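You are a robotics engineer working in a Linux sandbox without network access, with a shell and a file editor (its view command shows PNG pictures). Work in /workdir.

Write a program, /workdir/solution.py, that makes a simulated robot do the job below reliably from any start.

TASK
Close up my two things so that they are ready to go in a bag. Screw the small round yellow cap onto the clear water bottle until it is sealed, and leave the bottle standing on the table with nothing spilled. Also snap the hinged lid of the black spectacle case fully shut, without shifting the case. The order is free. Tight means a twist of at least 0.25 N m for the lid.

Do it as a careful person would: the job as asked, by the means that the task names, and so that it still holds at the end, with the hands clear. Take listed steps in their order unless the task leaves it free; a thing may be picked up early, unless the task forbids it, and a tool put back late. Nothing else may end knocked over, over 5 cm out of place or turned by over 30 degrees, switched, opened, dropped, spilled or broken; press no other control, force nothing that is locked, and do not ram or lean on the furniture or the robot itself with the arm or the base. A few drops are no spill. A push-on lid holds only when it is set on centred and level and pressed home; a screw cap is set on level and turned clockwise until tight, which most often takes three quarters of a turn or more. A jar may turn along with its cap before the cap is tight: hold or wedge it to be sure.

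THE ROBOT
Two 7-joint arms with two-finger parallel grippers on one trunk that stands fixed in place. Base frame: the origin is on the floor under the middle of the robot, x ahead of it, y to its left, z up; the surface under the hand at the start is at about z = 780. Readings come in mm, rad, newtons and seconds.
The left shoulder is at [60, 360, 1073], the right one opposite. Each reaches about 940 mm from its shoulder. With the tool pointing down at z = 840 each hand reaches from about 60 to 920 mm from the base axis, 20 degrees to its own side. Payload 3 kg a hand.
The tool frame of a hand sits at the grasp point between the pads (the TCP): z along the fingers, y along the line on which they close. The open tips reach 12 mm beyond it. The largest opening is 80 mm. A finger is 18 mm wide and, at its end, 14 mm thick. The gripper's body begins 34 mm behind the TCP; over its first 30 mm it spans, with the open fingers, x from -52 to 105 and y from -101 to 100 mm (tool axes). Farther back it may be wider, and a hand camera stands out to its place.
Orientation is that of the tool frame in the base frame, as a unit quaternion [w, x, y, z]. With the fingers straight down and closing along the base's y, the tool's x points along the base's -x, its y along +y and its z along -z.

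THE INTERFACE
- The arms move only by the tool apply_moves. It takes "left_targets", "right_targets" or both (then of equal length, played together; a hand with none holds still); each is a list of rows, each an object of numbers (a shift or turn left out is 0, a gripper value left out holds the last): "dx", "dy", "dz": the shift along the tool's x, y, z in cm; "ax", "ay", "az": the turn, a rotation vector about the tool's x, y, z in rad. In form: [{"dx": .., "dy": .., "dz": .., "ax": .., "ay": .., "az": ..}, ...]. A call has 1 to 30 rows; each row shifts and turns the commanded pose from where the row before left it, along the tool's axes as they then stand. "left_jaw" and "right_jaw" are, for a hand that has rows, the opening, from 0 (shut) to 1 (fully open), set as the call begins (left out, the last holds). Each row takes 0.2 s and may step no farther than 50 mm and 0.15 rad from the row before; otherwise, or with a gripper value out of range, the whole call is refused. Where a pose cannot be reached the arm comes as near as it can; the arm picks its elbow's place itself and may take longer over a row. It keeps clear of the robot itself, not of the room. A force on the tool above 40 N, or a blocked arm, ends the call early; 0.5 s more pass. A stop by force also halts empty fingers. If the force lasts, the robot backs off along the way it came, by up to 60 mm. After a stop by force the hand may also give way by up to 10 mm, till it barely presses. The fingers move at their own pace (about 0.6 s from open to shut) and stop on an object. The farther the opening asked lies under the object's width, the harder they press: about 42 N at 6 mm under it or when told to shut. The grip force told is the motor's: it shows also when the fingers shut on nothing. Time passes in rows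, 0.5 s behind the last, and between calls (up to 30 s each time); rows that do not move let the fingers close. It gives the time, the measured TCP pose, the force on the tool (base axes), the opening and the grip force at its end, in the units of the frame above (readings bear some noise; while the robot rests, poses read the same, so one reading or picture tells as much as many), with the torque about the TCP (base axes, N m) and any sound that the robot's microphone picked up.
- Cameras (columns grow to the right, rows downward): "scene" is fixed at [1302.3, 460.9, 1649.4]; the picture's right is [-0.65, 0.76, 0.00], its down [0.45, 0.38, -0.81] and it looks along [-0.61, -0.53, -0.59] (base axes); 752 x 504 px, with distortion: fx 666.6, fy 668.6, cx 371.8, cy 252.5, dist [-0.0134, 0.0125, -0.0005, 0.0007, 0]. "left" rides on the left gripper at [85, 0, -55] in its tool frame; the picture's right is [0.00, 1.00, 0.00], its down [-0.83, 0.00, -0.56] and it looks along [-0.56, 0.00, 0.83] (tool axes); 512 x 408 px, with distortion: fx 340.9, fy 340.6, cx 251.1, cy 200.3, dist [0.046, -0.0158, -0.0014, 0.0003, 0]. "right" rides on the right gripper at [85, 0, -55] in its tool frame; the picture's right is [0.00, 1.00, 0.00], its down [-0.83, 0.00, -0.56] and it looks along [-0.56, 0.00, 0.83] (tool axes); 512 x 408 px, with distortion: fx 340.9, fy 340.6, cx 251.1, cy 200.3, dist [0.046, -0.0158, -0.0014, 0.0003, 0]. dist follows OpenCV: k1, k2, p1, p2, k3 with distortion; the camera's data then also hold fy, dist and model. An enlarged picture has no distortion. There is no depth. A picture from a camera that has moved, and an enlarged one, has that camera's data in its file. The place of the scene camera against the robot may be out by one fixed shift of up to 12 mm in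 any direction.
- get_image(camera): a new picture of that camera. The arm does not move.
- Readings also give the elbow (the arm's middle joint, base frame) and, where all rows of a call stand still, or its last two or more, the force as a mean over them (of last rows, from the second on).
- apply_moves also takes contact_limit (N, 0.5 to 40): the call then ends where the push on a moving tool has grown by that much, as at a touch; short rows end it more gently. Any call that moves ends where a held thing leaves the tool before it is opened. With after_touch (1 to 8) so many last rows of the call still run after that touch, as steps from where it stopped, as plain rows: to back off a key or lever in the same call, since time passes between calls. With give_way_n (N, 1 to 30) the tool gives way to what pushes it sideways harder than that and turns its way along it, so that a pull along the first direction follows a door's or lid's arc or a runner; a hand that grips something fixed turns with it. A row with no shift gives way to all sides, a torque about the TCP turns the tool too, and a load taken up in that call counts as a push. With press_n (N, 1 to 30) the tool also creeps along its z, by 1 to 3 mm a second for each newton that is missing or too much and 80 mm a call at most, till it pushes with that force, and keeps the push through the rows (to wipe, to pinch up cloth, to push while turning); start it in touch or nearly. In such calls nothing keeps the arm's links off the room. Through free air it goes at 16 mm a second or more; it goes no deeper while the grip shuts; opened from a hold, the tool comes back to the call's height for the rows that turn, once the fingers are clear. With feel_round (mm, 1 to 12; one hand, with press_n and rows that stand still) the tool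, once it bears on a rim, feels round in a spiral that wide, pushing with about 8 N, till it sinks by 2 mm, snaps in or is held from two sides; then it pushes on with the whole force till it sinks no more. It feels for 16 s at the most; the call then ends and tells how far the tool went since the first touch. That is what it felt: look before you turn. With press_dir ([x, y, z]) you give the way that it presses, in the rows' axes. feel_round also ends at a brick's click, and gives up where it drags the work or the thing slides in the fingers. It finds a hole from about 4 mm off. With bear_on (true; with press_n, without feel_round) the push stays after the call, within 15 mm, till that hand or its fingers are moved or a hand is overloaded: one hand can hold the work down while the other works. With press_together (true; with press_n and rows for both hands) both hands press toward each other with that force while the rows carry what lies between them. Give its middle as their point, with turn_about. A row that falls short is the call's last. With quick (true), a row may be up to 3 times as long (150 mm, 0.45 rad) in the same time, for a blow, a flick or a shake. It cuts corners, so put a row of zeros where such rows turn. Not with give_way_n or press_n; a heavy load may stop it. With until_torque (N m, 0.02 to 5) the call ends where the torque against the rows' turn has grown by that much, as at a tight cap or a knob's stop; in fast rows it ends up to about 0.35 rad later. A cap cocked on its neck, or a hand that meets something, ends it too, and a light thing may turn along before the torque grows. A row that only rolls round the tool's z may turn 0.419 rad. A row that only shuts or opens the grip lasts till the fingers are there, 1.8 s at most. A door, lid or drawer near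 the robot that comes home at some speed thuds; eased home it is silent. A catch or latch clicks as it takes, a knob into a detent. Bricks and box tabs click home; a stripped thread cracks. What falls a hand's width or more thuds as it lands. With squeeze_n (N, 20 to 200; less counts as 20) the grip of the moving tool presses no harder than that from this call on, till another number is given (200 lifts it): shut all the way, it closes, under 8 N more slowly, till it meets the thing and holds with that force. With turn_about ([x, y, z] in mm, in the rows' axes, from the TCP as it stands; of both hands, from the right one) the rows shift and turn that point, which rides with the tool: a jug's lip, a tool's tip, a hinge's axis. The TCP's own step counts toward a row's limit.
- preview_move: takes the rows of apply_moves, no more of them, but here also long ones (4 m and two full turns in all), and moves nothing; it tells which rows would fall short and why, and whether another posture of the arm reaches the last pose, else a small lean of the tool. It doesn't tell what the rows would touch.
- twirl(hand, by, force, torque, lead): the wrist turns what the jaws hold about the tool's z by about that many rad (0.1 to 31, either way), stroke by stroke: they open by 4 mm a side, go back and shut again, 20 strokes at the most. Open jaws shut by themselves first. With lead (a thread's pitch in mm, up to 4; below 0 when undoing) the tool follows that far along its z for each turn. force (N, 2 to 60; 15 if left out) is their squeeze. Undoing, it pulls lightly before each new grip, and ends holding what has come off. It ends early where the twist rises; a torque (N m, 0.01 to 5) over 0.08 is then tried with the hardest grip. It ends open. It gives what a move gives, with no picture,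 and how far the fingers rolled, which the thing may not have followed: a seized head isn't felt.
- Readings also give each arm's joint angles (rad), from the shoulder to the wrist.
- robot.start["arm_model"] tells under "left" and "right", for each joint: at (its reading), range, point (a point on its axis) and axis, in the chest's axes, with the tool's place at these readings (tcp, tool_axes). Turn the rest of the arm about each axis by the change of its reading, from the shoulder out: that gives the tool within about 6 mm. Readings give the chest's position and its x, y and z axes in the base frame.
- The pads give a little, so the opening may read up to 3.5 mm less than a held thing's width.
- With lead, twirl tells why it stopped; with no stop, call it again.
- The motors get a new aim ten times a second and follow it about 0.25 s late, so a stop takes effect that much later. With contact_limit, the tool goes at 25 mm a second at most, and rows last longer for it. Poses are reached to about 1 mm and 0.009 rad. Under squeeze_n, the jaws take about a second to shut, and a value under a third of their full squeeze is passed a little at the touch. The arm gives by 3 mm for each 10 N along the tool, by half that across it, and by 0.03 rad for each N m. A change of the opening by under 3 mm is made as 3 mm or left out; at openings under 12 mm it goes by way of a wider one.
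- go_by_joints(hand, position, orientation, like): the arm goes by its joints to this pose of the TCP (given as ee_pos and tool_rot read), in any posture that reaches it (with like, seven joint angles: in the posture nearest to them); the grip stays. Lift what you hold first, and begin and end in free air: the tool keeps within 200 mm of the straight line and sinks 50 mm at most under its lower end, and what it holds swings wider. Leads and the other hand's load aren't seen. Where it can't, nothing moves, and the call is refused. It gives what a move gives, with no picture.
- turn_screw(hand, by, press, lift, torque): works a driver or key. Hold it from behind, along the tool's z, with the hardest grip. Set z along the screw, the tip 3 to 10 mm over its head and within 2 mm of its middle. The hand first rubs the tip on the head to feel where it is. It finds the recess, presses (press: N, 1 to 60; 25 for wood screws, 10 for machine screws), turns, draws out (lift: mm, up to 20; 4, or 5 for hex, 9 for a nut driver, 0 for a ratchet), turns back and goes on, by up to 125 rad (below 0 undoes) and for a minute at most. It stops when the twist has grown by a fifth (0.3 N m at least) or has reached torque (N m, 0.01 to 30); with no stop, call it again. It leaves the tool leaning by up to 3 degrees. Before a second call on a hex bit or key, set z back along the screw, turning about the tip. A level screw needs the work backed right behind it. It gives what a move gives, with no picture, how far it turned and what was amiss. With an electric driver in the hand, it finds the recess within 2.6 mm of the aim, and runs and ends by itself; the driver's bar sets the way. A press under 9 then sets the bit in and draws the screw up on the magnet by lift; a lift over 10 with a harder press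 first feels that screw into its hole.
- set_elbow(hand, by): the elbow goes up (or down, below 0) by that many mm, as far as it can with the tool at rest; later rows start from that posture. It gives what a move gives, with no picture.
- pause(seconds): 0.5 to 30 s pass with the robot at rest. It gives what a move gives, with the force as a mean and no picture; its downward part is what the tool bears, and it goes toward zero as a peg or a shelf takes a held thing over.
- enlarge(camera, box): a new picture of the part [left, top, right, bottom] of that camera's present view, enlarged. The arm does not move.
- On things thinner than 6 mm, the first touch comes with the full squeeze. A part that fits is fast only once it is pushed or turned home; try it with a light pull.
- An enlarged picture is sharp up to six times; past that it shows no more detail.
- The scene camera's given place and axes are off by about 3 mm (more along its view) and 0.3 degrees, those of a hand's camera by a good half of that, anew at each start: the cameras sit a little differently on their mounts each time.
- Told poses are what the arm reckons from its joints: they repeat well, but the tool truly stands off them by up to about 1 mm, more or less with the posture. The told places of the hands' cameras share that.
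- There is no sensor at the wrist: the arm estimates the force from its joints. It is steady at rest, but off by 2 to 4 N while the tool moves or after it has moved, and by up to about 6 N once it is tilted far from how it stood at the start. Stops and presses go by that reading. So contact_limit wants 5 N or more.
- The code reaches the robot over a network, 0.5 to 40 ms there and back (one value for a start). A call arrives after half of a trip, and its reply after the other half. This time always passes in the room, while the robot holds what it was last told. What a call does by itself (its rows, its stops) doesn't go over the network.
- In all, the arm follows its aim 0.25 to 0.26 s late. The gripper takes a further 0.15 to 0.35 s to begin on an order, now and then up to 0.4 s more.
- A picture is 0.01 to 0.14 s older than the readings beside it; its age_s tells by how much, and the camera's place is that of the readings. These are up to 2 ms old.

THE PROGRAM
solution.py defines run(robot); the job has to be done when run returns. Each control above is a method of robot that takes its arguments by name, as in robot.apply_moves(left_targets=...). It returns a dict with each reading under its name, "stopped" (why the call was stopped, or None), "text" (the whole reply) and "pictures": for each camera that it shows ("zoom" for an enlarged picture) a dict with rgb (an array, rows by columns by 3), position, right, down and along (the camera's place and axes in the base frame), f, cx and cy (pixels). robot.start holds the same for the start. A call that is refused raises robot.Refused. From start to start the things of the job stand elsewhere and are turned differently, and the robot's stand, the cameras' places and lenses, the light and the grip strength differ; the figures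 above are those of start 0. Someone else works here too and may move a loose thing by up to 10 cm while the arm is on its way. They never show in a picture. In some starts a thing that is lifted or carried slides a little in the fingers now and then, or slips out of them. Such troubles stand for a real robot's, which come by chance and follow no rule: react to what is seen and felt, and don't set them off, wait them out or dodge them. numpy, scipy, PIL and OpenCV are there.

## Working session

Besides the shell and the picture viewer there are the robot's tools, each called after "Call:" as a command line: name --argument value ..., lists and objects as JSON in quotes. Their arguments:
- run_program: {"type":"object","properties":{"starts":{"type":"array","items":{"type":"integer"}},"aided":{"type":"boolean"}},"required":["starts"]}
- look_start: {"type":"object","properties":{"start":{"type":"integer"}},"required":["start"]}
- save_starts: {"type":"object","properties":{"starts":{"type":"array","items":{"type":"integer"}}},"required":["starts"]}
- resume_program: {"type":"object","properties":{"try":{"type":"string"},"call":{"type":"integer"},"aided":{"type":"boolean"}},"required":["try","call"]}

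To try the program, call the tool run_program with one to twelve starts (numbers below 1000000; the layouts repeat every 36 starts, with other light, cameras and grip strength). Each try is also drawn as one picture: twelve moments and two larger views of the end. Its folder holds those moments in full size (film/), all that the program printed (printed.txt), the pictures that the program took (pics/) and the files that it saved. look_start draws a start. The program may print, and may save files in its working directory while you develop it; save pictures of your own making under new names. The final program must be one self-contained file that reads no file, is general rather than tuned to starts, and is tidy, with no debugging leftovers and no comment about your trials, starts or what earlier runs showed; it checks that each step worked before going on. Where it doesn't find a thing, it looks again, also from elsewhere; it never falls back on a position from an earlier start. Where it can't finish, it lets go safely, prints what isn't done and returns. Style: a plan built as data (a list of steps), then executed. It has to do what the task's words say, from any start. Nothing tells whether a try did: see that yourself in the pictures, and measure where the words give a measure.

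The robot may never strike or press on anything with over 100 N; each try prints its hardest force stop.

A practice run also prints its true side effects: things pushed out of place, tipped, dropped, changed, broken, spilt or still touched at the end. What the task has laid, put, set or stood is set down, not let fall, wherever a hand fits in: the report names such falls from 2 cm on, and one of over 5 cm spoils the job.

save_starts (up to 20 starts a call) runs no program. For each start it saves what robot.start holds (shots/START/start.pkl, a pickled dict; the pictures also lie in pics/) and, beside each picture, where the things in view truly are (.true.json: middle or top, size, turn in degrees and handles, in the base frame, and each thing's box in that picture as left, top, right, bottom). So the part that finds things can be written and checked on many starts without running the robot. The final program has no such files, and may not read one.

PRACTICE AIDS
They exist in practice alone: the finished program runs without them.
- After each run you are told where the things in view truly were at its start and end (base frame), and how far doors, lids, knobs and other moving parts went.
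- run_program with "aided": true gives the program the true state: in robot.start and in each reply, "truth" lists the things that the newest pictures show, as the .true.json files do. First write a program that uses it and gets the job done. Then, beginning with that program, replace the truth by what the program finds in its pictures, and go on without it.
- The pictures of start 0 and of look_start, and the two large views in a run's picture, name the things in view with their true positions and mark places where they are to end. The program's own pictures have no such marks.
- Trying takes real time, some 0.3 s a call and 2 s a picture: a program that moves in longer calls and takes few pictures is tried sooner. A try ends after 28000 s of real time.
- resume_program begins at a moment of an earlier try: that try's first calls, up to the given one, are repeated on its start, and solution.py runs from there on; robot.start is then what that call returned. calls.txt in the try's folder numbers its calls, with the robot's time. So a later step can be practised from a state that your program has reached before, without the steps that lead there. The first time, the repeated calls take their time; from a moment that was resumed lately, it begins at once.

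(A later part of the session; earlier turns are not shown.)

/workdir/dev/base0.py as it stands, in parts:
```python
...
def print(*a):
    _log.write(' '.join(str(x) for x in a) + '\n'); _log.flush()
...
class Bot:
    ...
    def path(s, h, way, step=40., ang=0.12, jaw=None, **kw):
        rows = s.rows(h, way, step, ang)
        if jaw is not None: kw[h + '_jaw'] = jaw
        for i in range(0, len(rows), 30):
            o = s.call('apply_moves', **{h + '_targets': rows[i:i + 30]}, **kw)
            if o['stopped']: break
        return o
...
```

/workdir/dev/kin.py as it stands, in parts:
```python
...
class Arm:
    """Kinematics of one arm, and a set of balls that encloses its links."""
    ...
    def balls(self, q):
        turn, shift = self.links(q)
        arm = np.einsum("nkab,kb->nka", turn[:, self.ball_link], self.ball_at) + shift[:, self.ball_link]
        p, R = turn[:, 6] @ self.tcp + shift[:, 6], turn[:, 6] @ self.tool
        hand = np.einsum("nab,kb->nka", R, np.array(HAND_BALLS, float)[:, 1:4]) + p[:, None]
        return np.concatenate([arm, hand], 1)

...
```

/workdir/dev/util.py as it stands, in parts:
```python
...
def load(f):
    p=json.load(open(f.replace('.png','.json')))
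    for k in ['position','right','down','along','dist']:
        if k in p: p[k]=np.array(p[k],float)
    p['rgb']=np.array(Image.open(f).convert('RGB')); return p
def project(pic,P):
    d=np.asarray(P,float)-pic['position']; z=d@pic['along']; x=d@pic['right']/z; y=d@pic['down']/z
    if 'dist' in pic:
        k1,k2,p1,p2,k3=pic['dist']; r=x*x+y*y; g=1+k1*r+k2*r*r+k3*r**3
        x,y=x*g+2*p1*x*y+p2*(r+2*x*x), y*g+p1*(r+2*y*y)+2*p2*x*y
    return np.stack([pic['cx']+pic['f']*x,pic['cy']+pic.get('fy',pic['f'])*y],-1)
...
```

```bash
cd /workdir; cat dev/head.py dev/base0.py dev/consts.py dev/kin.py dev/e6.py
```

```text
import math, pickle, json, time
import numpy as np
import cv2
from scipy.spatial.transform import Rotation
import math, pickle
import numpy as np
import cv2
from scipy.spatial.transform import Rotation as Rot
np.set_printoptions(precision=1, suppress=True, linewidth=160)
UP = np.array([0., 0., 1.])
def unit(v):
    v = np.asarray(v, float); return v / np.linalg.norm(v)
def rot(v): return Rot.from_rotvec(np.asarray(v, float)).as_matrix()
def rotvec(R): return Rot.from_matrix(R).as_rotvec()
def q2m(q): return Rot.from_quat([q[1], q[2], q[3], q[0]]).as_matrix()
def m2q(R):
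    x, y, z, w = Rot.from_matrix(R).as_quat(); return [float(w), float(x), float(y), float(z)]
DOWN = np.diag([-1., 1., -1.])
def tool(yaw=0., tilt=0., roll=0.):
    return rot([0, 0, yaw]) @ rot([0, -tilt, 0]) @ DOWN @ rot([0, 0, roll])
_log = open('log.txt', 'w')
def print(*a):
    _log.write(' '.join(str(x) for x in a) + '\n'); _log.flush()
def clampbox(pic, u, half):
    H, W = pic['rgb'].shape[:2]
    hx, hy = int(half), int(half * .8)
    x = int(np.clip(u[0], hx, W - hx)); y = int(np.clip(u[1], hy, H - hy))
    return [x - hx, y - hy, x + hx, y + hy]
class Bot:
    def __init__(s, robot):
        s.r = robot; s.last = dict(robot.start); s.n = 0
    def call(s, name, quiet=False, **kw):
        o = getattr(s.r, name)(**kw)
        s.last.update({k: v for k, v in o.items()})
        if not quiet: print('>>', name, {k: (v if 'targets' not in k else len(v)) for k, v in kw.items()}, list(o.get('pictures', {})), '\n  ', o['text'].replace('\n', ' | '))
        return o
    def pose(s, h): return np.array(s.last[h + '_ee_pos'], float), q2m(s.last[h + '_tool_rot'])
    def rows(s, h, way, step=40., ang=0.12):
        p, R = s.pose(h); out = []
        for p1, R1 in way:
            p1 = np.asarray(p1, float); R1 = R if R1 is None else R1
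            w = rotvec(R.T @ R1); n = max(1, math.ceil(np.linalg.norm(p1 - p) / step), math.ceil(np.linalg.norm(w) / ang))
            d = (p1 - p) / n
            for i in range(n):
                t = R.T @ d / 10
                out.append(dict(dx=t[0], dy=t[1], dz=t[2], ax=w[0] / n, ay=w[1] / n, az=w[2] / n))
                R = R @ rot(w / n)
            p = p1
        return [{k: float(v) for k, v in r.items()} for r in out]
    def go(s, h, p, R=None, step=40., ang=0.12, jaw=None, **kw):
        return s.path(h, [(p, R)], step, ang, jaw, **kw)
    def path(s, h, way, step=40., ang=0.12, jaw=None, **kw):
        rows = s.rows(h, way, step, ang)
        if jaw is not None: kw[h + '_jaw'] = jaw
        for i in range(0, len(rows), 30):
            o = s.call('apply_moves', **{h + '_targets': rows[i:i + 30]}, **kw)
            if o['stopped']: break
        return o
    def jaw(s, h, v, **kw):
        return s.call('apply_moves', **{h + '_targets': [{}], h + '_jaw': v}, **kw)
    def truth(s):
        o = s.call('get_image', quiet=True, camera='scene')
        T = {t['name']: t for t in tl(o.get('truth'))}
        print('TRUTH', {k: (v['centre'], v.get('now'), v.get('yaw'), v.get('tilt')) for k, v in T.items()})
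        return T
def tl(t):
    if t is None: return []
    if isinstance(t, dict): return t.get('things', [])
    return t
def proj(pic, P):
    d = np.asarray(P, float) - pic['position']
    z = d @ pic['along']
    return np.array([pic['cx'] + pic['f'] * (d @ pic['right']) / z, pic['cy'] + pic.get('fy', pic['f']) * (d @ pic['down']) / z])
JOINT_MARGIN = 0.06
STRAIGHT_ELBOW = 0.62
# (link, x, y, z, radius): from the shoulder with all joints at zero, y towards the arm's own side
LINK_BALLS = [(2, 0, 0, 120, 66), (2, 10, 0, 220, 66), (3, 82, 45, 316, 66), (3, 82, -45, 316, 66),
              (3, 10, 0, 400, 64), (4, 0, 0, 480, 62), (4, 0, 55, 550, 48), (4, 0, 85, 620, 46),
              (4, 0, 82, 700, 54), (5, 0, 0, 700, 58), (5, -44, 0, 700, 52), (5, -88, 0, 655, 50),
              (5, -88, 0, 700, 50), (5, -88, 0, 745, 48), (6, -88, 0, 785, 48), (6, -88, 62, 785, 36)]
# the same for the gripper's body, the box on it and the camera, in the tool frame
HAND_BALLS = [(6, 0, y, z, r) for y in (-78, -39, 0, 39, 78) for z, r in ((-56, 27), (-82, 34))]
HAND_BALLS += [(6, -38, 0, -48, 20), (6, -38, 0, -72, 20), (6, 55, 0, -88, 14), (6, 90, 0, -62, 26)]
# ---------------------------------------------------------------- kinematics


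class Arm:
    """Kinematics of one arm, and a set of balls that encloses its links."""

    def __init__(self, side, start):
        model = start["arm_model"][side]
        self.side = side
        self.low, self.high = np.array(model["range"], float).T
        points = np.array(model["point"], float) + start["chest position"]
        axes = np.array([unit(a) for a in model["axis"]])
        tcp = np.array(model["tcp"], float) + start["chest position"]
        tool = Rotation.from_matrix(np.array(model["tool_axes"]).T).as_matrix()
        for j, reading in enumerate(model["at"]):       # turn back to all-zero readings
            back, about = rot(-reading * axes[j]), points[j].copy()
            points[j + 1:] = (points[j + 1:] - about) @ back.T + about
            axes[j + 1:] = axes[j + 1:] @ back.T
            tcp, tool = back @ (tcp - about) + about, back @ tool
        self.points, self.axes, self.tcp, self.tool = points, axes, tcp, tool
        self.shoulder = points[0]
        self.skew = np.array([np.cross(np.eye(3), a) for a in axes])
        self.skew2 = self.skew @ self.skew
        outer = np.array([1.0, np.sign(self.shoulder[1]), 1.0])
        self.ball_link = np.array([b[0] for b in LINK_BALLS])
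        self.ball_at = np.array([b[1:4] for b in LINK_BALLS]) * outer + self.shoulder
        self.ball_radius = np.array([b[4] for b in LINK_BALLS + HAND_BALLS], float)

    def links(self, q):
        """Rotation and shift of each link, for joint angles of shape (n, 7)."""
        turn = (np.eye(3) + np.sin(q)[..., None, None] * self.skew
                + (1 - np.cos(q))[..., None, None] * self.skew2)
        shift = self.points - np.einsum("njab,jb->nja", turn, self.points)
        for j in range(1, 7):
            shift[:, j] = np.einsum("nab,nb->na", turn[:, j - 1], shift[:, j]) + shift[:, j - 1]
            turn[:, j] = turn[:, j - 1] @ turn[:, j]
        return turn, shift

    def pose(self, q):
        turn, shift = self.links(q)
        return turn[:, 6] @ self.tcp + shift[:, 6], turn[:, 6] @ self.tool

    def balls(self, q):
        turn, shift = self.links(q)
        arm = np.einsum("nkab,kb->nka", turn[:, self.ball_link], self.ball_at) + shift[:, self.ball_link]
        p, R = turn[:, 6] @ self.tcp + shift[:, 6], turn[:, 6] @ self.tool
        hand = np.einsum("nab,kb->nka", R, np.array(HAND_BALLS, float)[:, 1:4]) + p[:, None]
        return np.concatenate([arm, hand], 1)

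    def solve(self, q, p, R, rounds=40):
        """Least-motion inverse kinematics from the postures q; also tells which arrive."""
        q = np.array(q, float)
        for _ in range(rounds + 1):
            turn, shift = self.links(q)
            at = turn[:, 6] @ self.tcp + shift[:, 6]
            twist = Rotation.from_matrix(R @ (turn[:, 6] @ self.tool).transpose(0, 2, 1)).as_rotvec()
            miss = np.concatenate([(p - at) / 300, twist], 1)
            size = np.linalg.norm(miss, axis=1)
            if size.max() < 1e-3:
                break
            axes = np.einsum("njab,jb->nja", turn, self.axes)
            points = np.einsum("njab,jb->nja", turn, self.points) + shift
            J = np.concatenate([np.cross(axes, at[:, None] - points) / 300, axes], 2)
            damped = J.transpose(0, 2, 1) @ J + (1e-3 + 0.05 * size ** 2)[:, None, None] * np.eye(6)
            step = (J @ np.linalg.solve(damped, miss[..., None]))[..., 0]
            q = np.clip(q + step, self.low + JOINT_MARGIN, self.high - JOINT_MARGIN)
        return q, (size < 3e-3) & (q[:, 3] > STRAIGHT_ELBOW)

    def postures(self, p, R, count=60):
        """A spread of postures that reach the pose."""
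        lo = [-1.0, -0.6, -1.3, 0.8, -2.6, -0.4, self.low[6]]
        hi = [1.0, 1.2, 1.3, 2.6, 2.6, 2.0, self.high[6]]
        q, arrived = self.solve(np.random.default_rng(0).uniform(lo, hi, (count, 7)), p, R)
        return q[arrived]
def run(robot):
    b = Bot(robot)
    T = b.truth()
    B = np.array(T['water bottle']['centre']); cap = np.array(T['lid']['centre'])
    def tr(tag, cam='right', P=None, half=45):
        o = b.call('get_image', quiet=True, camera=cam); pic = o['pictures'][cam]
        if P is not None: b.call('enlarge', quiet=True, camera=cam, box=clampbox(pic, proj(pic, P), half))
        TT = {t['name']: t for t in tl(o.get('truth'))}
        print('##', tag, {k: (v['centre'], v.get('yaw'), v.get('tilt')) for k, v in TT.items() if k in ('lid', 'water bottle')}, 'w', b.last['left_width'], b.last['right_width'], 'gf', b.last['left_grip_force'], b.last['right_grip_force'], 'F', b.last['right_ft_force'], 'tcp', b.pose('right')[0])
    b.go('right', [cap[0], cap[1], 1100], tool(0))
    b.go('right', [cap[0], cap[1], 840], tool(0), jaw=0.7)
    tr('overcap', 'right', cap, 80)
    b.go('right', [cap[0], cap[1], 795], tool(0), step=10)
    b.jaw('right', 0, squeeze_n=25)
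    tr('gripcap', 'right', cap, 85)
    b.go('right', [cap[0], cap[1], 1100], tool(0))
    A = Arm('left', robot.start)
    R = tool(math.radians(-10), math.pi / 2, math.pi)
    g = np.array([B[0], B[1], 875]) - 4 * R[:, 2]
    pre = g - 90 * R[:, 2] + [0, 0, 120]
    q = A.postures(pre, R)
    k = np.argmin(np.abs(q - [0.9, 0.6, 0.1, 1.9, -2.3, 1.2, -0.4]).sum(1))
    print('##', q[k].tolist())
    b.call('go_by_joints', hand='left', position=pre.tolist(), orientation=m2q(R), like=q[k].tolist())
    print('##', b.last['left_joint angles'])
    b.go('left', g - 90 * R[:, 2], R)
    tr('pre', 'left')
    b.go('left', g, R, step=15)
    b.jaw('left', 0, squeeze_n=25)
    tr('held', 'left')
    b.go('right', [B[0], B[1], 1060], tool(0))
    b.go('right', [B[0], B[1], 1025], tool(0), step=10)
    b.go('right', [B[0], B[1], 1025], tool(0), step=10)
    tr('overneck', 'right', [B[0], B[1], 1000], 120)
    b.go('right', [B[0], B[1], 1010], tool(0), step=5)
    b.call('apply_moves', right_targets=[{}] * 10, press_n=8)
    tr('pressed', 'right', [B[0], B[1], 990], 100)
    for i in range(3):
        o = b.call('twirl', hand='right', by=3.0, force=20, torque=0.45, lead=3)
        print('##', [l for l in o['text'].split('\n') if not l.startswith(('left_', 'right_', 'chest'))])
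        tr('twirled', 'right', [B[0], B[1], 990], 100)
    b.go('right', [B[0], B[1], 1080], None, jaw=1)
    b.jaw('left', 1)
    b.go('left', g - 90 * R[:, 2], R, step=15)
    tr('end', 'left', [B[0], B[1], 980], 60)
```

```bash
cd /workdir; ls runs/010_start23; grep "##" runs/010_start23/log.txt | cut -c1-250 | head -60; grep -i "leant\|stopp\|short" runs/010_start23/log.txt | cut -c1-300 | head -20
```

```text
calls.txt
film
film.png
log.txt
pics
printed.txt
solution.py
## overcap {'water bottle': ([631.0, -152.0, 886.0], -8.0, 0), 'lid': ([740.0, -231.0, 786.0], -90.0, 0)} w 80.1 56.0 gf 0.2 0.0 F [0.5, -0.5, 0.4] tcp [ 740.7 -229.8  840.6]
## gripcap {'water bottle': ([631.0, -152.0, 886.0], -9.0, 0), 'lid': ([740.0, -231.0, 786.0], -90.0, 0)} w 80.1 0.0 gf 0.1 22.2 F [0.4, -0.8, -0.1] tcp [ 746.2 -228.2  837.8]
## [0.7616677731107293, 0.43301486427273406, 0.2312466068552676, 2.073658806515895, -2.2701527691810375, 1.197323311881728, -0.5467776678270391]
## [0.796, 0.433, 0.197, 2.07, -2.26, 1.19, -0.543]
## pre {'water bottle': ([631.0, -152.0, 886.0], -9.0, 0), 'lid': ([740.0, -231.0, 786.0], -90.0, 0)} w 80.1 0.0 gf 0.0 22.1 F [0.2, -0.1, 0.2] tcp [ 740.1 -232.3 1099.3]
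## held {'water bottle': ([631.0, -152.0, 887.0], -9.0, 0), 'lid': ([740.0, -231.0, 786.0], -90.0, 0)} w 58.2 0.0 gf 15.0 22.1 F [0.5, 0.0, 0.1] tcp [ 740.3 -232.4 1099.2]
## overneck {'water bottle': ([631.0, -152.0, 887.0], -9.0, 0), 'lid': ([740.0, -231.0, 786.0], -90.0, 0)} w 56.6 0.0 gf 21.2 21.6 F [0.9, 0.9, 0.3] tcp [ 631.5 -152.6 1025.1]
## pressed {'water bottle': ([631.0, -152.0, 887.0], -9.0, 0), 'lid': ([740.0, -231.0, 786.0], -90.0, 0)} w 57.4 0.0 gf 24.6 21.6 F [-0.5, -0.5, 8.4] tcp [ 631.4 -151.6 1005.3]
## ['time_s: 28.8', 'hardest press of base, trunk or arm so far: 42 N', 'stops so far: 1', 'fingers rolled: 0.0', 'strokes: 0', 'stopped: the jaws are shut, and hold nothing']
## twirled {'water bottle': ([631.0, -152.0, 887.0], -9.0, 0), 'lid': ([740.0, -231.0, 786.0], -90.0, 0)} w 56.6 0.0 gf 21.4 22.0 F [1.0, 0.3, 0.4] tcp [ 630.5 -152.  1005.4]
## ['time_s: 30.8', 'hardest press of base, trunk or arm so far: 42 N', 'stops so far: 1', 'fingers rolled: 0.0', 'strokes: 0', 'stopped: the jaws are shut, and hold nothing']
## twirled {'water bottle': ([631.0, -152.0, 887.0], -9.0, 0), 'lid': ([740.0, -231.0, 786.0], -90.0, 0)} w 56.6 0.0 gf 21.6 22.0 F [1.1, 0.5, 0.4] tcp [ 630.5 -152.  1005.5]
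## ['time_s: 33.0', 'hardest press of base, trunk or arm so far: 42 N', 'stops so far: 1', 'fingers rolled: 0.0', 'strokes: 0', 'stopped: the jaws are shut, and hold nothing']
## twirled {'water bottle': ([631.0, -152.0, 887.0], -9.0, 0), 'lid': ([740.0, -231.0, 786.0], -90.0, 0)} w 56.6 0.0 gf 20.5 22.2 F [1.2, 0.4, 0.4] tcp [ 630.5 -152.  1005.5]
## end {'water bottle': ([631.0, -152.0, 886.0], -9.0, 0), 'lid': ([740.0, -231.0, 786.0], -90.0, 0)} w 79.5 79.8 gf 0.0 0.0 F [0.5, 0.1, 0.4] tcp [ 630.4 -152.  1079.7]
   time_s: 6.2 | left_ee_pos: [567.6, 112.4, 1188.8] | left_tool_rot: [0.001, 0.0, 1.0, 0.0] | left_ft_force: [-0.1, 2.1, -0.3] | left_torque: [-0.2, 0.05, 0.07] | left_width: 80.1 | left_grip_force: 0.1 | left_joint angles: [0.363, 0.005, 0.091, 1.759, -0.002, 1.377, 0.456] | left_elbow: [135.9, 32
   time_s: 8.9 | left_ee_pos: [567.5, 112.3, 1188.9] | left_tool_rot: [0.001, 0.0, 1.0, 0.0] | left_ft_force: [0.2, 2.1, -0.6] | left_mean force: [0.17, 2.09, -0.54] | left_torque: [-0.2, 0.09, 0.04] | left_width: 80.1 | left_grip_force: 0.1 | left_joint angles: [0.363, 0.005, 0.091, 1.759, -0.002, 
   time_s: 10.9 | left_ee_pos: [568.0, 112.2, 1188.7] | left_tool_rot: [0.001, 0.0, 1.0, 0.0] | left_ft_force: [-0.8, 1.0, -0.5] | left_torque: [-0.1, -0.01, 0.09] | left_width: 80.1 | left_grip_force: 0.0 | left_joint angles: [0.363, 0.005, 0.091, 1.759, -0.002, 1.377, 0.456] | left_elbow: [135.9, 
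   time_s: 28.8 | left_ee_pos: [627.2, -151.8, 874.8] | left_tool_rot: [0.064, 0.705, -0.063, 0.703] | left_ft_force: [-6.6, -0.3, 5.7] | left_mean force: [-6.18, -0.1, 5.79] | left_torque: [0.41, 0.49, 0.45] | left_width: 56.6 | left_grip_force: 21.4 | left_joint angles: [0.742, 0.836, 0.148, 1.717
## ['time_s: 28.8', 'hardest press of base, trunk or arm so far: 42 N', 'stops so far: 1', 'fingers rolled: 0.0', 'strokes: 0', 'stopped: the jaws are shut, and hold nothing']
   time_s: 30.8 | left_ee_pos: [627.2, -151.8, 874.8] | left_tool_rot: [0.064, 0.705, -0.063, 0.703] | left_ft_force: [-7.0, 0.2, 5.9] | left_mean force: [-6.7, -0.11, 5.69] | left_torque: [0.39, 0.51, 0.42] | left_width: 56.6 | left_grip_force: 21.6 | left_joint angles: [0.742, 0.836, 0.148, 1.717,
## ['time_s: 30.8', 'hardest press of base, trunk or arm so far: 42 N', 'stops so far: 1', 'fingers rolled: 0.0', 'strokes: 0', 'stopped: the jaws are shut, and hold nothing']
   time_s: 33.0 | left_ee_pos: [627.2, -151.8, 874.8] | left_tool_rot: [0.064, 0.706, -0.063, 0.703] | left_ft_force: [-6.9, 0.2, 5.7] | left_mean force: [-6.72, -0.1, 5.69] | left_torque: [0.36, 0.54, 0.4] | left_width: 56.6 | left_grip_force: 20.5 | left_joint angles: [0.742, 0.836, 0.148, 1.717, 
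## ['time_s: 33.0', 'hardest press of base, trunk or arm so far: 42 N', 'stops so far: 1', 'fingers rolled: 0.0', 'strokes: 0', 'stopped: the jaws are shut, and hold nothing']
```

```bash
cd /workdir; cat runs/010_start23/printed.txt | tail -20; sed -n 1,14p runs/010_start23/log.txt | sed 's/left_[a-z_ ]*: [^|]*| //g' | cut -c1-900
```

```text
TRUTH {'water bottle': ([631.0, -152.0, 886.0], None, -8.0, 0), 'spectacle case lid': ([815.0, 19.0, 848.0], 100.0, None, None), 'lid': ([740.0, -231.0, 786.0], None, -90.0, 0), 'spectacle case': ([740.0, 19.0, 790.0], None, -90.0, 0), 'kitchen scale tare button': ([894.0, -375.0, 799.0], -0.0, None, None)}
>> apply_moves {'right_targets': 5} [] 
   time_s: 2.3 | right_ee_pos: [740.0, -231.7, 1100.7] | right_tool_rot: [0.0, 0.001, 1.0, 0.0] | right_ft_force: [0.5, -0.9, 0.3] | right_torque: [-0.07, 0.24, -0.02] | right_width: 80.1 | right_grip_force: 0.1 | right_joint angles: [0.126, 0.449, 0.079, 1.37, -0.035, 1.323, 0.208] | right_elbow: [269.0, -327.0, 1321.9] | right joints allow a turn about the tool's z of: [1.92, -4.014] | chest position: [0.0, 0.0, 1073.1] | chest axes: [[1.0, 0.0, 0.0], [0.0, 1.0, 0.0], [0.0, 0.0, 1.0]]
>> apply_moves {'right_targets': 7, 'right_jaw': 0.7} [] 
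   time_s: 5.0 | right_ee_pos: [740.7, -229.8, 840.6] | right_tool_rot: [0.0, 0.001, 1.0, 0.0] | right_ft_force: [0.5, -0.5, 0.4] | right_torque: [-0.04, 0.2, 0.02] | right_width: 56.0 | right_grip_force: 0.0 | right_joint angles: [0.138, 0.726, 0.061, 1.613, -0.056, 0.805, 0.223] | right_elbow: [328.0, -318.0, 1255.1] | right joints allow a turn about the tool's z of: [2.269, -4.363] | chest position: [0.0, 0.0, 1073.1] | chest axes: [[1.0, 0.0, 0.0], [0.0, 1.0, 0.0], [0.0, 0.0, 1.0]]
## overcap {'water bottle': ([631.0, -152.0, 886.0], -8.0, 0), 'lid': ([740.0, -231.0, 786.0], -90.0, 0)} w 80.1 56.0 gf 0.2 0.0 F [0.5, -0.5, 0.4] tcp [ 740.7 -229.8  840.6]
>> apply_moves {'right_targets': 5} [] 
   time_s: 6.2 | right_ee_pos: [745.2, -228.5, 837.5] | right_tool_rot: [0.01, 0.003, 1.0, 0.003] | right_ft_force: [0.7, -0.5, 0.0] | right_torque: [-0.07, 0.17, 0.01] | right_width: 56.0 | right_grip_force: 0.0 | right_joint angles: [0.136, 0.738, 0.061, 1.607, -0.054, 0.777, 0.225] | right_elbow: [330.0, -317.9, 1251.1] | right joints allow a turn about the tool's z of: [2.269, -4.363] | the right forearm leant on something, up to 44 N | chest position: [-0.2, 0.0, 1073.1] | chest axes: [[1.0, 0.0, 0.0002], [0.0, 1.0, 0.0], [-0.0002, 0.0, 1.0]] | hardest press of base, trunk or arm so far: 42 N | stops so far: 1 | stopped in row 3 (right hand): the arm was blocked (forearm on something outside); the commanded pose is now the measured one
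>> apply_moves {'right_targets': 1, 'right_jaw': 0, 'squeeze_n': 25} [] 
   time_s: 8.9 | right_ee_pos: [746.2, -228.2, 837.8] | right_tool_rot: [0.011, 0.004, 1.0, 0.002] | right_ft_force: [0.4, -0.8, -0.1] | right_mean force: [0.36, -0.85, -0.38] | right_torque: [-0.01, 0.19, 0.07] | right_width: 0.0 | right_grip_force: 22.2 | right_joint angles: [0.14, 0.74, 0.059, 1.604, -0.056, 0.78, 0.229] | right_elbow: [329.9, -317.0, 1251.0] | right joints allow a turn about the tool's z of: [2.269, -4.363] | the right forearm leant on something, up to 9 N | chest position: [-0.1, 0.0, 1073.1] | chest axes: [[1.0, 0.0, 0.0001], [0.0, 1.0, 0.0], [-0.0001, 0.0, 1.0]] | hardest press of base, trunk or arm so far: 42 N | stops so far: 1
## gripcap {'water bottle': ([631.0, -152.0, 886.0], -9.0, 0), 'lid': ([740.0, -231.0, 786.0], -90.0, 0)} w 80.1 0.0 gf 0.1 22.2 F [0.4, -0.8, -0.1] tcp [ 746.2 -228.2  837.8]
>> apply_moves {'right_targets': 7} [] 
   time_s: 10.9 | right_ee_pos: [740.3, -232.3, 1099.1] | right_tool_rot: [-0.003, -0.002, 1.0, 0.0] | right_ft_force: [1.1, -0.7, 0.0] | right_torque: [-0.11, 0.2, 0.04] | right_width: 0.0 | right_grip_force: 22.2 | right_joint angles: [0.129, 0.454, 0.073, 1.367, -0.031, 1.328, 0.199] | right_elbow: [269.8, -327.2, 1321.0] | right joints allow a turn about the tool's z of: [1.92, -4.014] | the right forearm leant on something, up to 8 N | chest position: [0.2, 0.0, 1073.1] | chest axes: [[1.0, -0.0001, -0.0003], [0.0001, 1.0, 0.0], [0.0003, 0.0, 1.0]] | hardest press of base, trunk or arm so far: 42 N | stops so far: 1
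## [0.7616677731107293, 0.43301486427273406, 0.2312466068552676, 2.073658806515895, -2.2701527691810375, 1.197323311881728, -0.5467776678270391]
```

View /workdir/runs/010_start23/film.png

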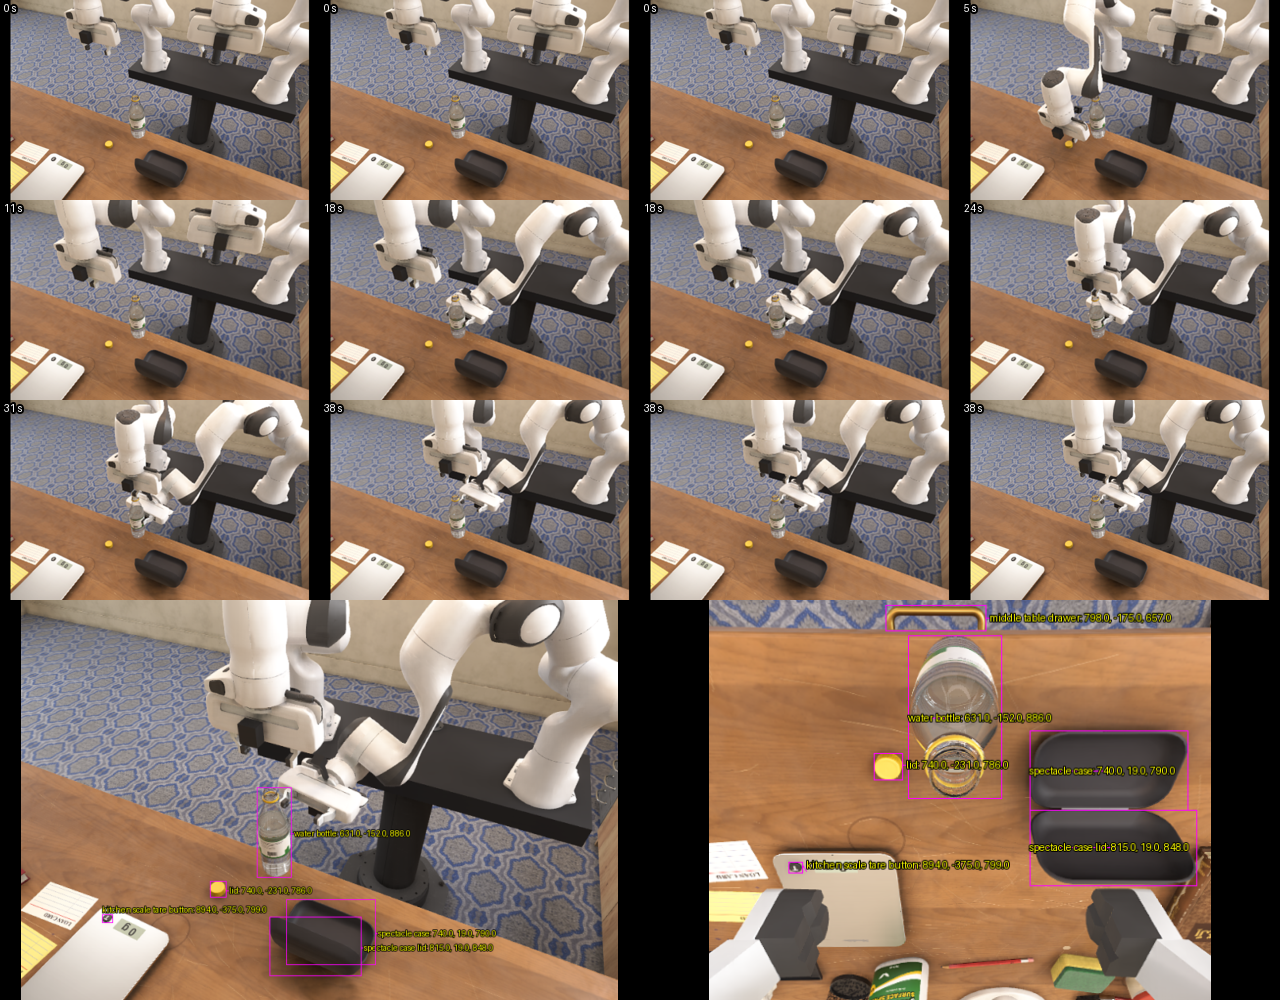

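```bash
cd /workdir; ls runs/010_start23/film runs/010_start23/pics; cat dev/util.py dev/mont.py; cat runs/010_start23/calls.txt | head -20
```

```text
runs/010_start23/film:
00_0s.png
01_0s.png
02_0s.png
03_5s.png
04_11s.png
05_18s.png
06_18s.png
07_24s.png
08_31s.png
09_38s.png
10_38s.png
11_38s.png

runs/010_start23/pics:
000_left.json
000_left.png
000_right.json
000_right.png
000_scene.json
000_scene.png
001_scene.json
001_scene.png
004_right.json
004_right.png
005_zoom.json
005_zoom.png
009_right.json
009_right.png
010_zoom.json
010_zoom.png
015_left.json
015_left.png
019_left.json
019_left.png
023_right.json
023_right.png
024_zoom.json
024_zoom.png
028_right.json
028_right.png
029_zoom.json
029_zoom.png
031_right.json
031_right.png
032_zoom.json
032_zoom.png
035_right.json
035_right.png
036_zoom.json
036_zoom.png
038_right.json
038_right.png
039_zoom.json
039_zoom.png
044_left.json
044_left.png
045_zoom.json
045_zoom.png
import json, numpy as np, cv2
from PIL import Image
def load(f):
    p=json.load(open(f.replace('.png','.json')))
    for k in ['position','right','down','along','dist']:
        if k in p: p[k]=np.array(p[k],float)
    p['rgb']=np.array(Image.open(f).convert('RGB')); return p
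def project(pic,P):
    d=np.asarray(P,float)-pic['position']; z=d@pic['along']; x=d@pic['right']/z; y=d@pic['down']/z
    if 'dist' in pic:
        k1,k2,p1,p2,k3=pic['dist']; r=x*x+y*y; g=1+k1*r+k2*r*r+k3*r**3
        x,y=x*g+2*p1*x*y+p2*(r+2*x*x), y*g+p1*(r+2*y*y)+2*p2*x*y
    return np.stack([pic['cx']+pic['f']*x,pic['cy']+pic.get('fy',pic['f'])*y],-1)
def rectify(pic,o,ex,ey,w,h,s):
    X,Y=np.meshgrid(np.arange(int(w*s))/s,np.arange(int(h*s))/s)
    U=project(pic,np.array(o,float)+X[...,None]*np.array(ex)+Y[...,None]*np.array(ey)).astype(np.float32)
    return cv2.remap(pic['rgb'],U[...,0],U[...,1],cv2.INTER_CUBIC)
def grid(im,s,step,x0,y0,sx=1,sy=1):
    im=im.copy()
    for i in range(0,int(im.shape[1]/s)+1,step):
        im[::3,min(int(i*s),im.shape[1]-1)]=(0,255,255); cv2.putText(im,str(x0+sx*i),(int(i*s)+1,10),0,.35,(255,0,0))
    for i in range(0,int(im.shape[0]/s)+1,step):
        im[min(int(i*s),im.shape[0]-1),::3]=(0,255,255); cv2.putText(im,str(y0+sy*i),(0,int(i*s)-1),0,.35,(255,0,0))
    return im
import sys
from PIL import Image, ImageDraw
out=sys.argv[1]; cols=int(sys.argv[2]); fs=sys.argv[3:]
sc=1.0
if fs[0].startswith('s='): sc=float(fs[0][2:]); fs=fs[1:]
ims=[Image.open(f).convert('RGB') for f in fs]
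ims=[i.resize((int(i.width*sc),int(i.height*sc)),Image.LANCZOS) for i in ims]
w=max(i.width for i in ims);h=max(i.height for i in ims)
M=Image.new('RGB',(w*cols,h*((len(ims)+cols-1)//cols)))
for k,i in enumerate(ims):
    ImageDraw.Draw(i).text((3,3),'/'.join(fs[k].split('/')[-3:]),fill=(255,0,255))
    M.paste(i,(w*(k%cols),h*(k//cols)))
M.save(out)
1 0.0 s get_image
2 2.3 s apply_moves
3 5.0 s apply_moves
4 5.0 s get_image
5 5.1 s enlarge
6 6.2 s apply_moves
7 8.9 s apply_moves
8 8.9 s get_image
9 9.0 s enlarge
10 10.9 s apply_moves
11 14.7 s go_by_joints
12 15.8 s apply_moves
13 15.8 s get_image
14 17.8 s apply_moves
15 19.3 s apply_moves
16 19.3 s get_image
17 20.7 s apply_moves
18 22.0 s apply_moves
19 22.7 s apply_moves
20 22.8 s get_image
```

```bash
cd /workdir; python dev/mont.py m0.png 2 runs/010_start23/film/03_5s.png runs/010_start23/film/07_24s.png shots/0/pics/000_scene.png shots/23/pics/000_scene.png; python - <<'E'
import pickle,numpy as np
s=pickle.load(open('/workdir/shots/23/start.pkl','rb'))
for h in ('left','right'):
    m=s['arm_model'][h]
    print(h); 
    for k,v in m.items(): print(' ',k,np.round(np.array(v,float),3).tolist())
E
```

```text
left
  at [0.363, 0.005, 0.091, 1.759, -0.002, 1.377, 0.456]
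  range [[-2.862, 2.862], [-1.728, 1.728], [-2.862, 2.862], [0.105, 3.037], [-2.862, 2.862], [-0.576, 3.124], [-3.648, 2.077]]
  point [[60.0, 360.0, 0.0], [60.0, 360.0, 0.0], [61.4, 359.5, 316.0], [135.6, 323.2, 315.6], [488.4, 150.8, 322.8], [488.4, 150.8, 322.8], [567.5, 112.2, 215.8]]
  axis [[0.0, 0.0, -1.0], [0.355, 0.935, 0.0], [-0.004, 0.002, -1.0], [0.439, 0.898, -0.0], [-0.882, 0.431, 0.192], [0.439, 0.898, 0.001], [-0.001, -0.001, 1.0]]
  slides [0.0, 0.0, 0.0, 0.0, 0.0, 0.0, 0.0]
  tcp [567.7, 112.3, 115.8]
  tool_axes [[-1.0, -0.001, -0.001], [-0.001, 1.0, 0.001], [0.001, 0.001, -1.0]]
right
  at [0.037, -0.086, 0.022, 2.029, 0.003, 1.198, 0.06]
  range [[-2.862, 2.862], [-1.728, 1.728], [-2.862, 2.862], [0.105, 3.037], [-2.862, 2.862], [-0.576, 3.124], [-3.648, 2.077]]
  point [[60.0, -360.0, 0.0], [60.0, -360.0, 0.0], [32.9, -361.0, 314.8], [115.0, -356.2, 321.9], [502.0, -333.4, 258.9], [502.0, -333.4, 258.9], [589.8, -328.3, 151.9]]
  axis [[0.0, 0.0, 1.0], [-0.037, 0.999, 0.0], [-0.086, -0.003, 0.996], [-0.059, 0.998, -0.002], [0.93, 0.054, -0.364], [-0.058, 0.998, 0.001], [-0.0, 0.001, -1.0]]
  slides [0.0, 0.0, 0.0, 0.0, 0.0, 0.0, 0.0]
  tcp [589.8, -328.2, 51.9]
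  tool_axes [[-1.0, 0.002, 0.0], [0.002, 1.0, 0.001], [-0.0, 0.001, -1.0]]
```

View /workdir/m0.png

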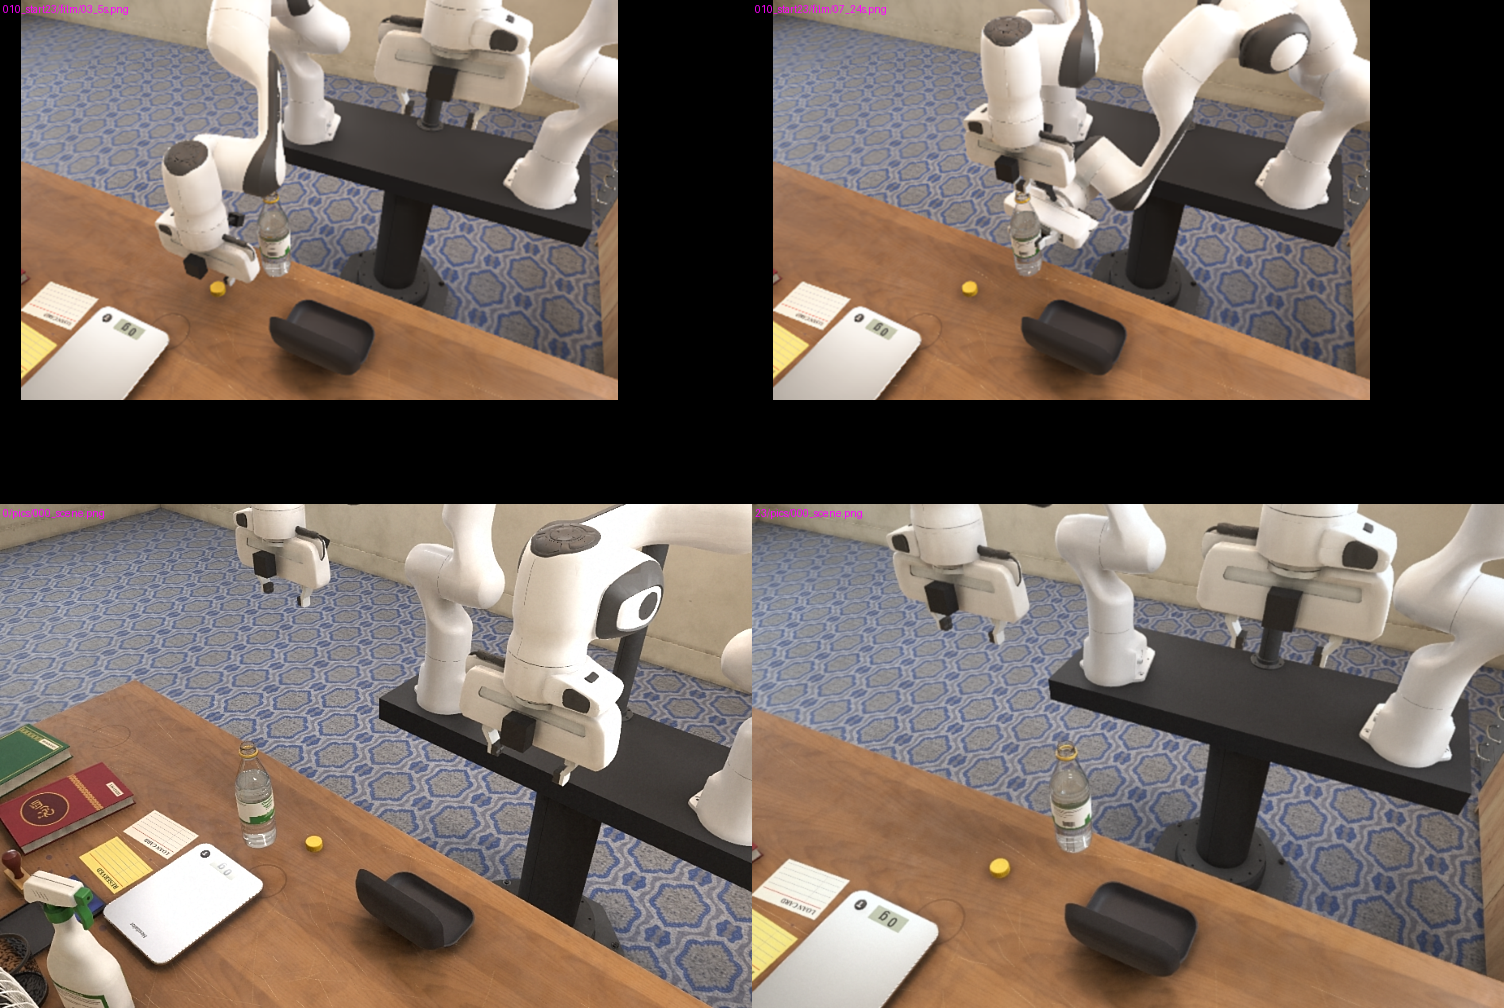

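```bash
cd /workdir; sed -i 's/outer = np.array(\[1.0, np.sign(self.shoulder\[1\]), 1.0\])/inward = np.array([1.0, -np.sign(self.shoulder[1]), 1.0])/; s/LINK_BALLS\]) \* outer/LINK_BALLS]) * inward/' dev/kin.py; sed -i "s/y towards the arm's own side/y towards the other arm/" dev/consts.py
grep -n "time_s: 2[2-5]" runs/010_start23/log.txt | grep -o "time_s: [0-9.]*\|[a-z]*_joint angles: [^|]*"
cat > /tmp/ov.py <<'E'
import sys; sys.path.insert(0,'/workdir/dev')
import os; os.chdir('/tmp')
for f in ['head','base0','consts','kin']: exec(open(f'/workdir/dev/{f}.py').read())
del print
from util import *
s=pickle.load(open('/workdir/shots/23/start.pkl','rb'))
A={h:Arm(h,s) for h in ('left','right')}
pic=load('/workdir/runs/010_start23/pics/000_scene.png')
out=[]
for f,qs in [('03_5s',{'right':[0.138, 0.726, 0.061, 1.613, -0.056, 0.805, 0.223]}),('09_38s',None)]:
    im=np.array(Image.open(f'/workdir/runs/010_start23/film/{f}.png').convert('RGB'))
    k=2*752/im.shape[1]; im=cv2.resize(im,None,fx=k,fy=k,interpolation=cv2.INTER_CUBIC)
    if qs is None:
        L=[l for l in open('/workdir/runs/010_start23/log.txt') if 'joint angles' in l][-1]
        qs={h:eval(L.split(h+'_joint angles: ')[1].split(' |')[0]) for h in A}
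    for h,q in qs.items():
        B=A[h].balls(np.array([q]))[0]
        for b,r in zip(B,A[h].ball_radius):
            u=project(pic,b)*2; z=(b-pic['position'])@pic['along']
            cv2.circle(im,(int(u[0]),int(u[1])),int(2*r*pic['f']/z),(255,0,0) if h=='left' else (0,160,0),1)
    out.append(im[:700,200:1400] if len(out) else im[:700,200:900])
Image.fromarray(np.hstack(out)).save('/workdir/m0.png')
E
python /tmp/ov.py
```

```text
time_s: 22.0
left_joint angles: [0.742, 0.836, 0.148, 1.717, -2.416, 1.173, -0.468] 
right_joint angles: [0.227, 0.225, 0.131, 1.899, -0.033, 1.023, 0.372] 
time_s: 22.7
left_joint angles: [0.742, 0.836, 0.148, 1.717, -2.416, 1.173, -0.468] 
right_joint angles: [0.225, 0.223, 0.131, 1.899, -0.033, 1.023, 0.37] 
time_s: 24.1
left_joint angles: [0.742, 0.836, 0.148, 1.717, -2.416, 1.171, -0.468] 
right_joint angles: [0.227, 0.239, 0.131, 1.92, -0.037, 0.988, 0.374] 
```

View /workdir/m0.png

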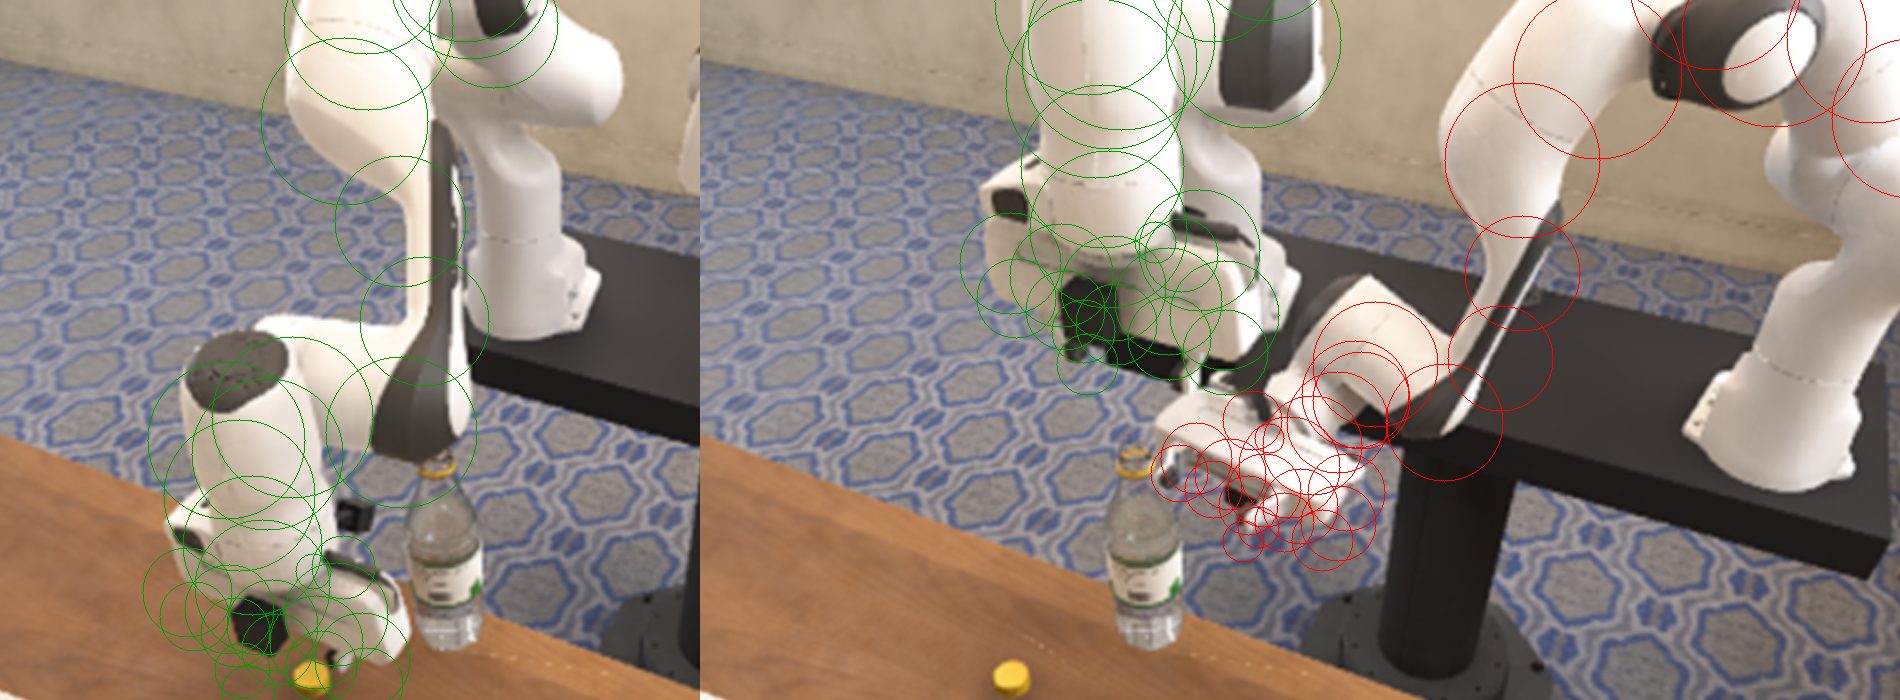

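```bash
cd /workdir; sed -i 's/    k=2\*752\/im.shape\[1\]/    im=im[:,21:618]; k=2*752\/im.shape[1]/' /tmp/ov.py; python /tmp/ov.py
```

```text
(no output)
```

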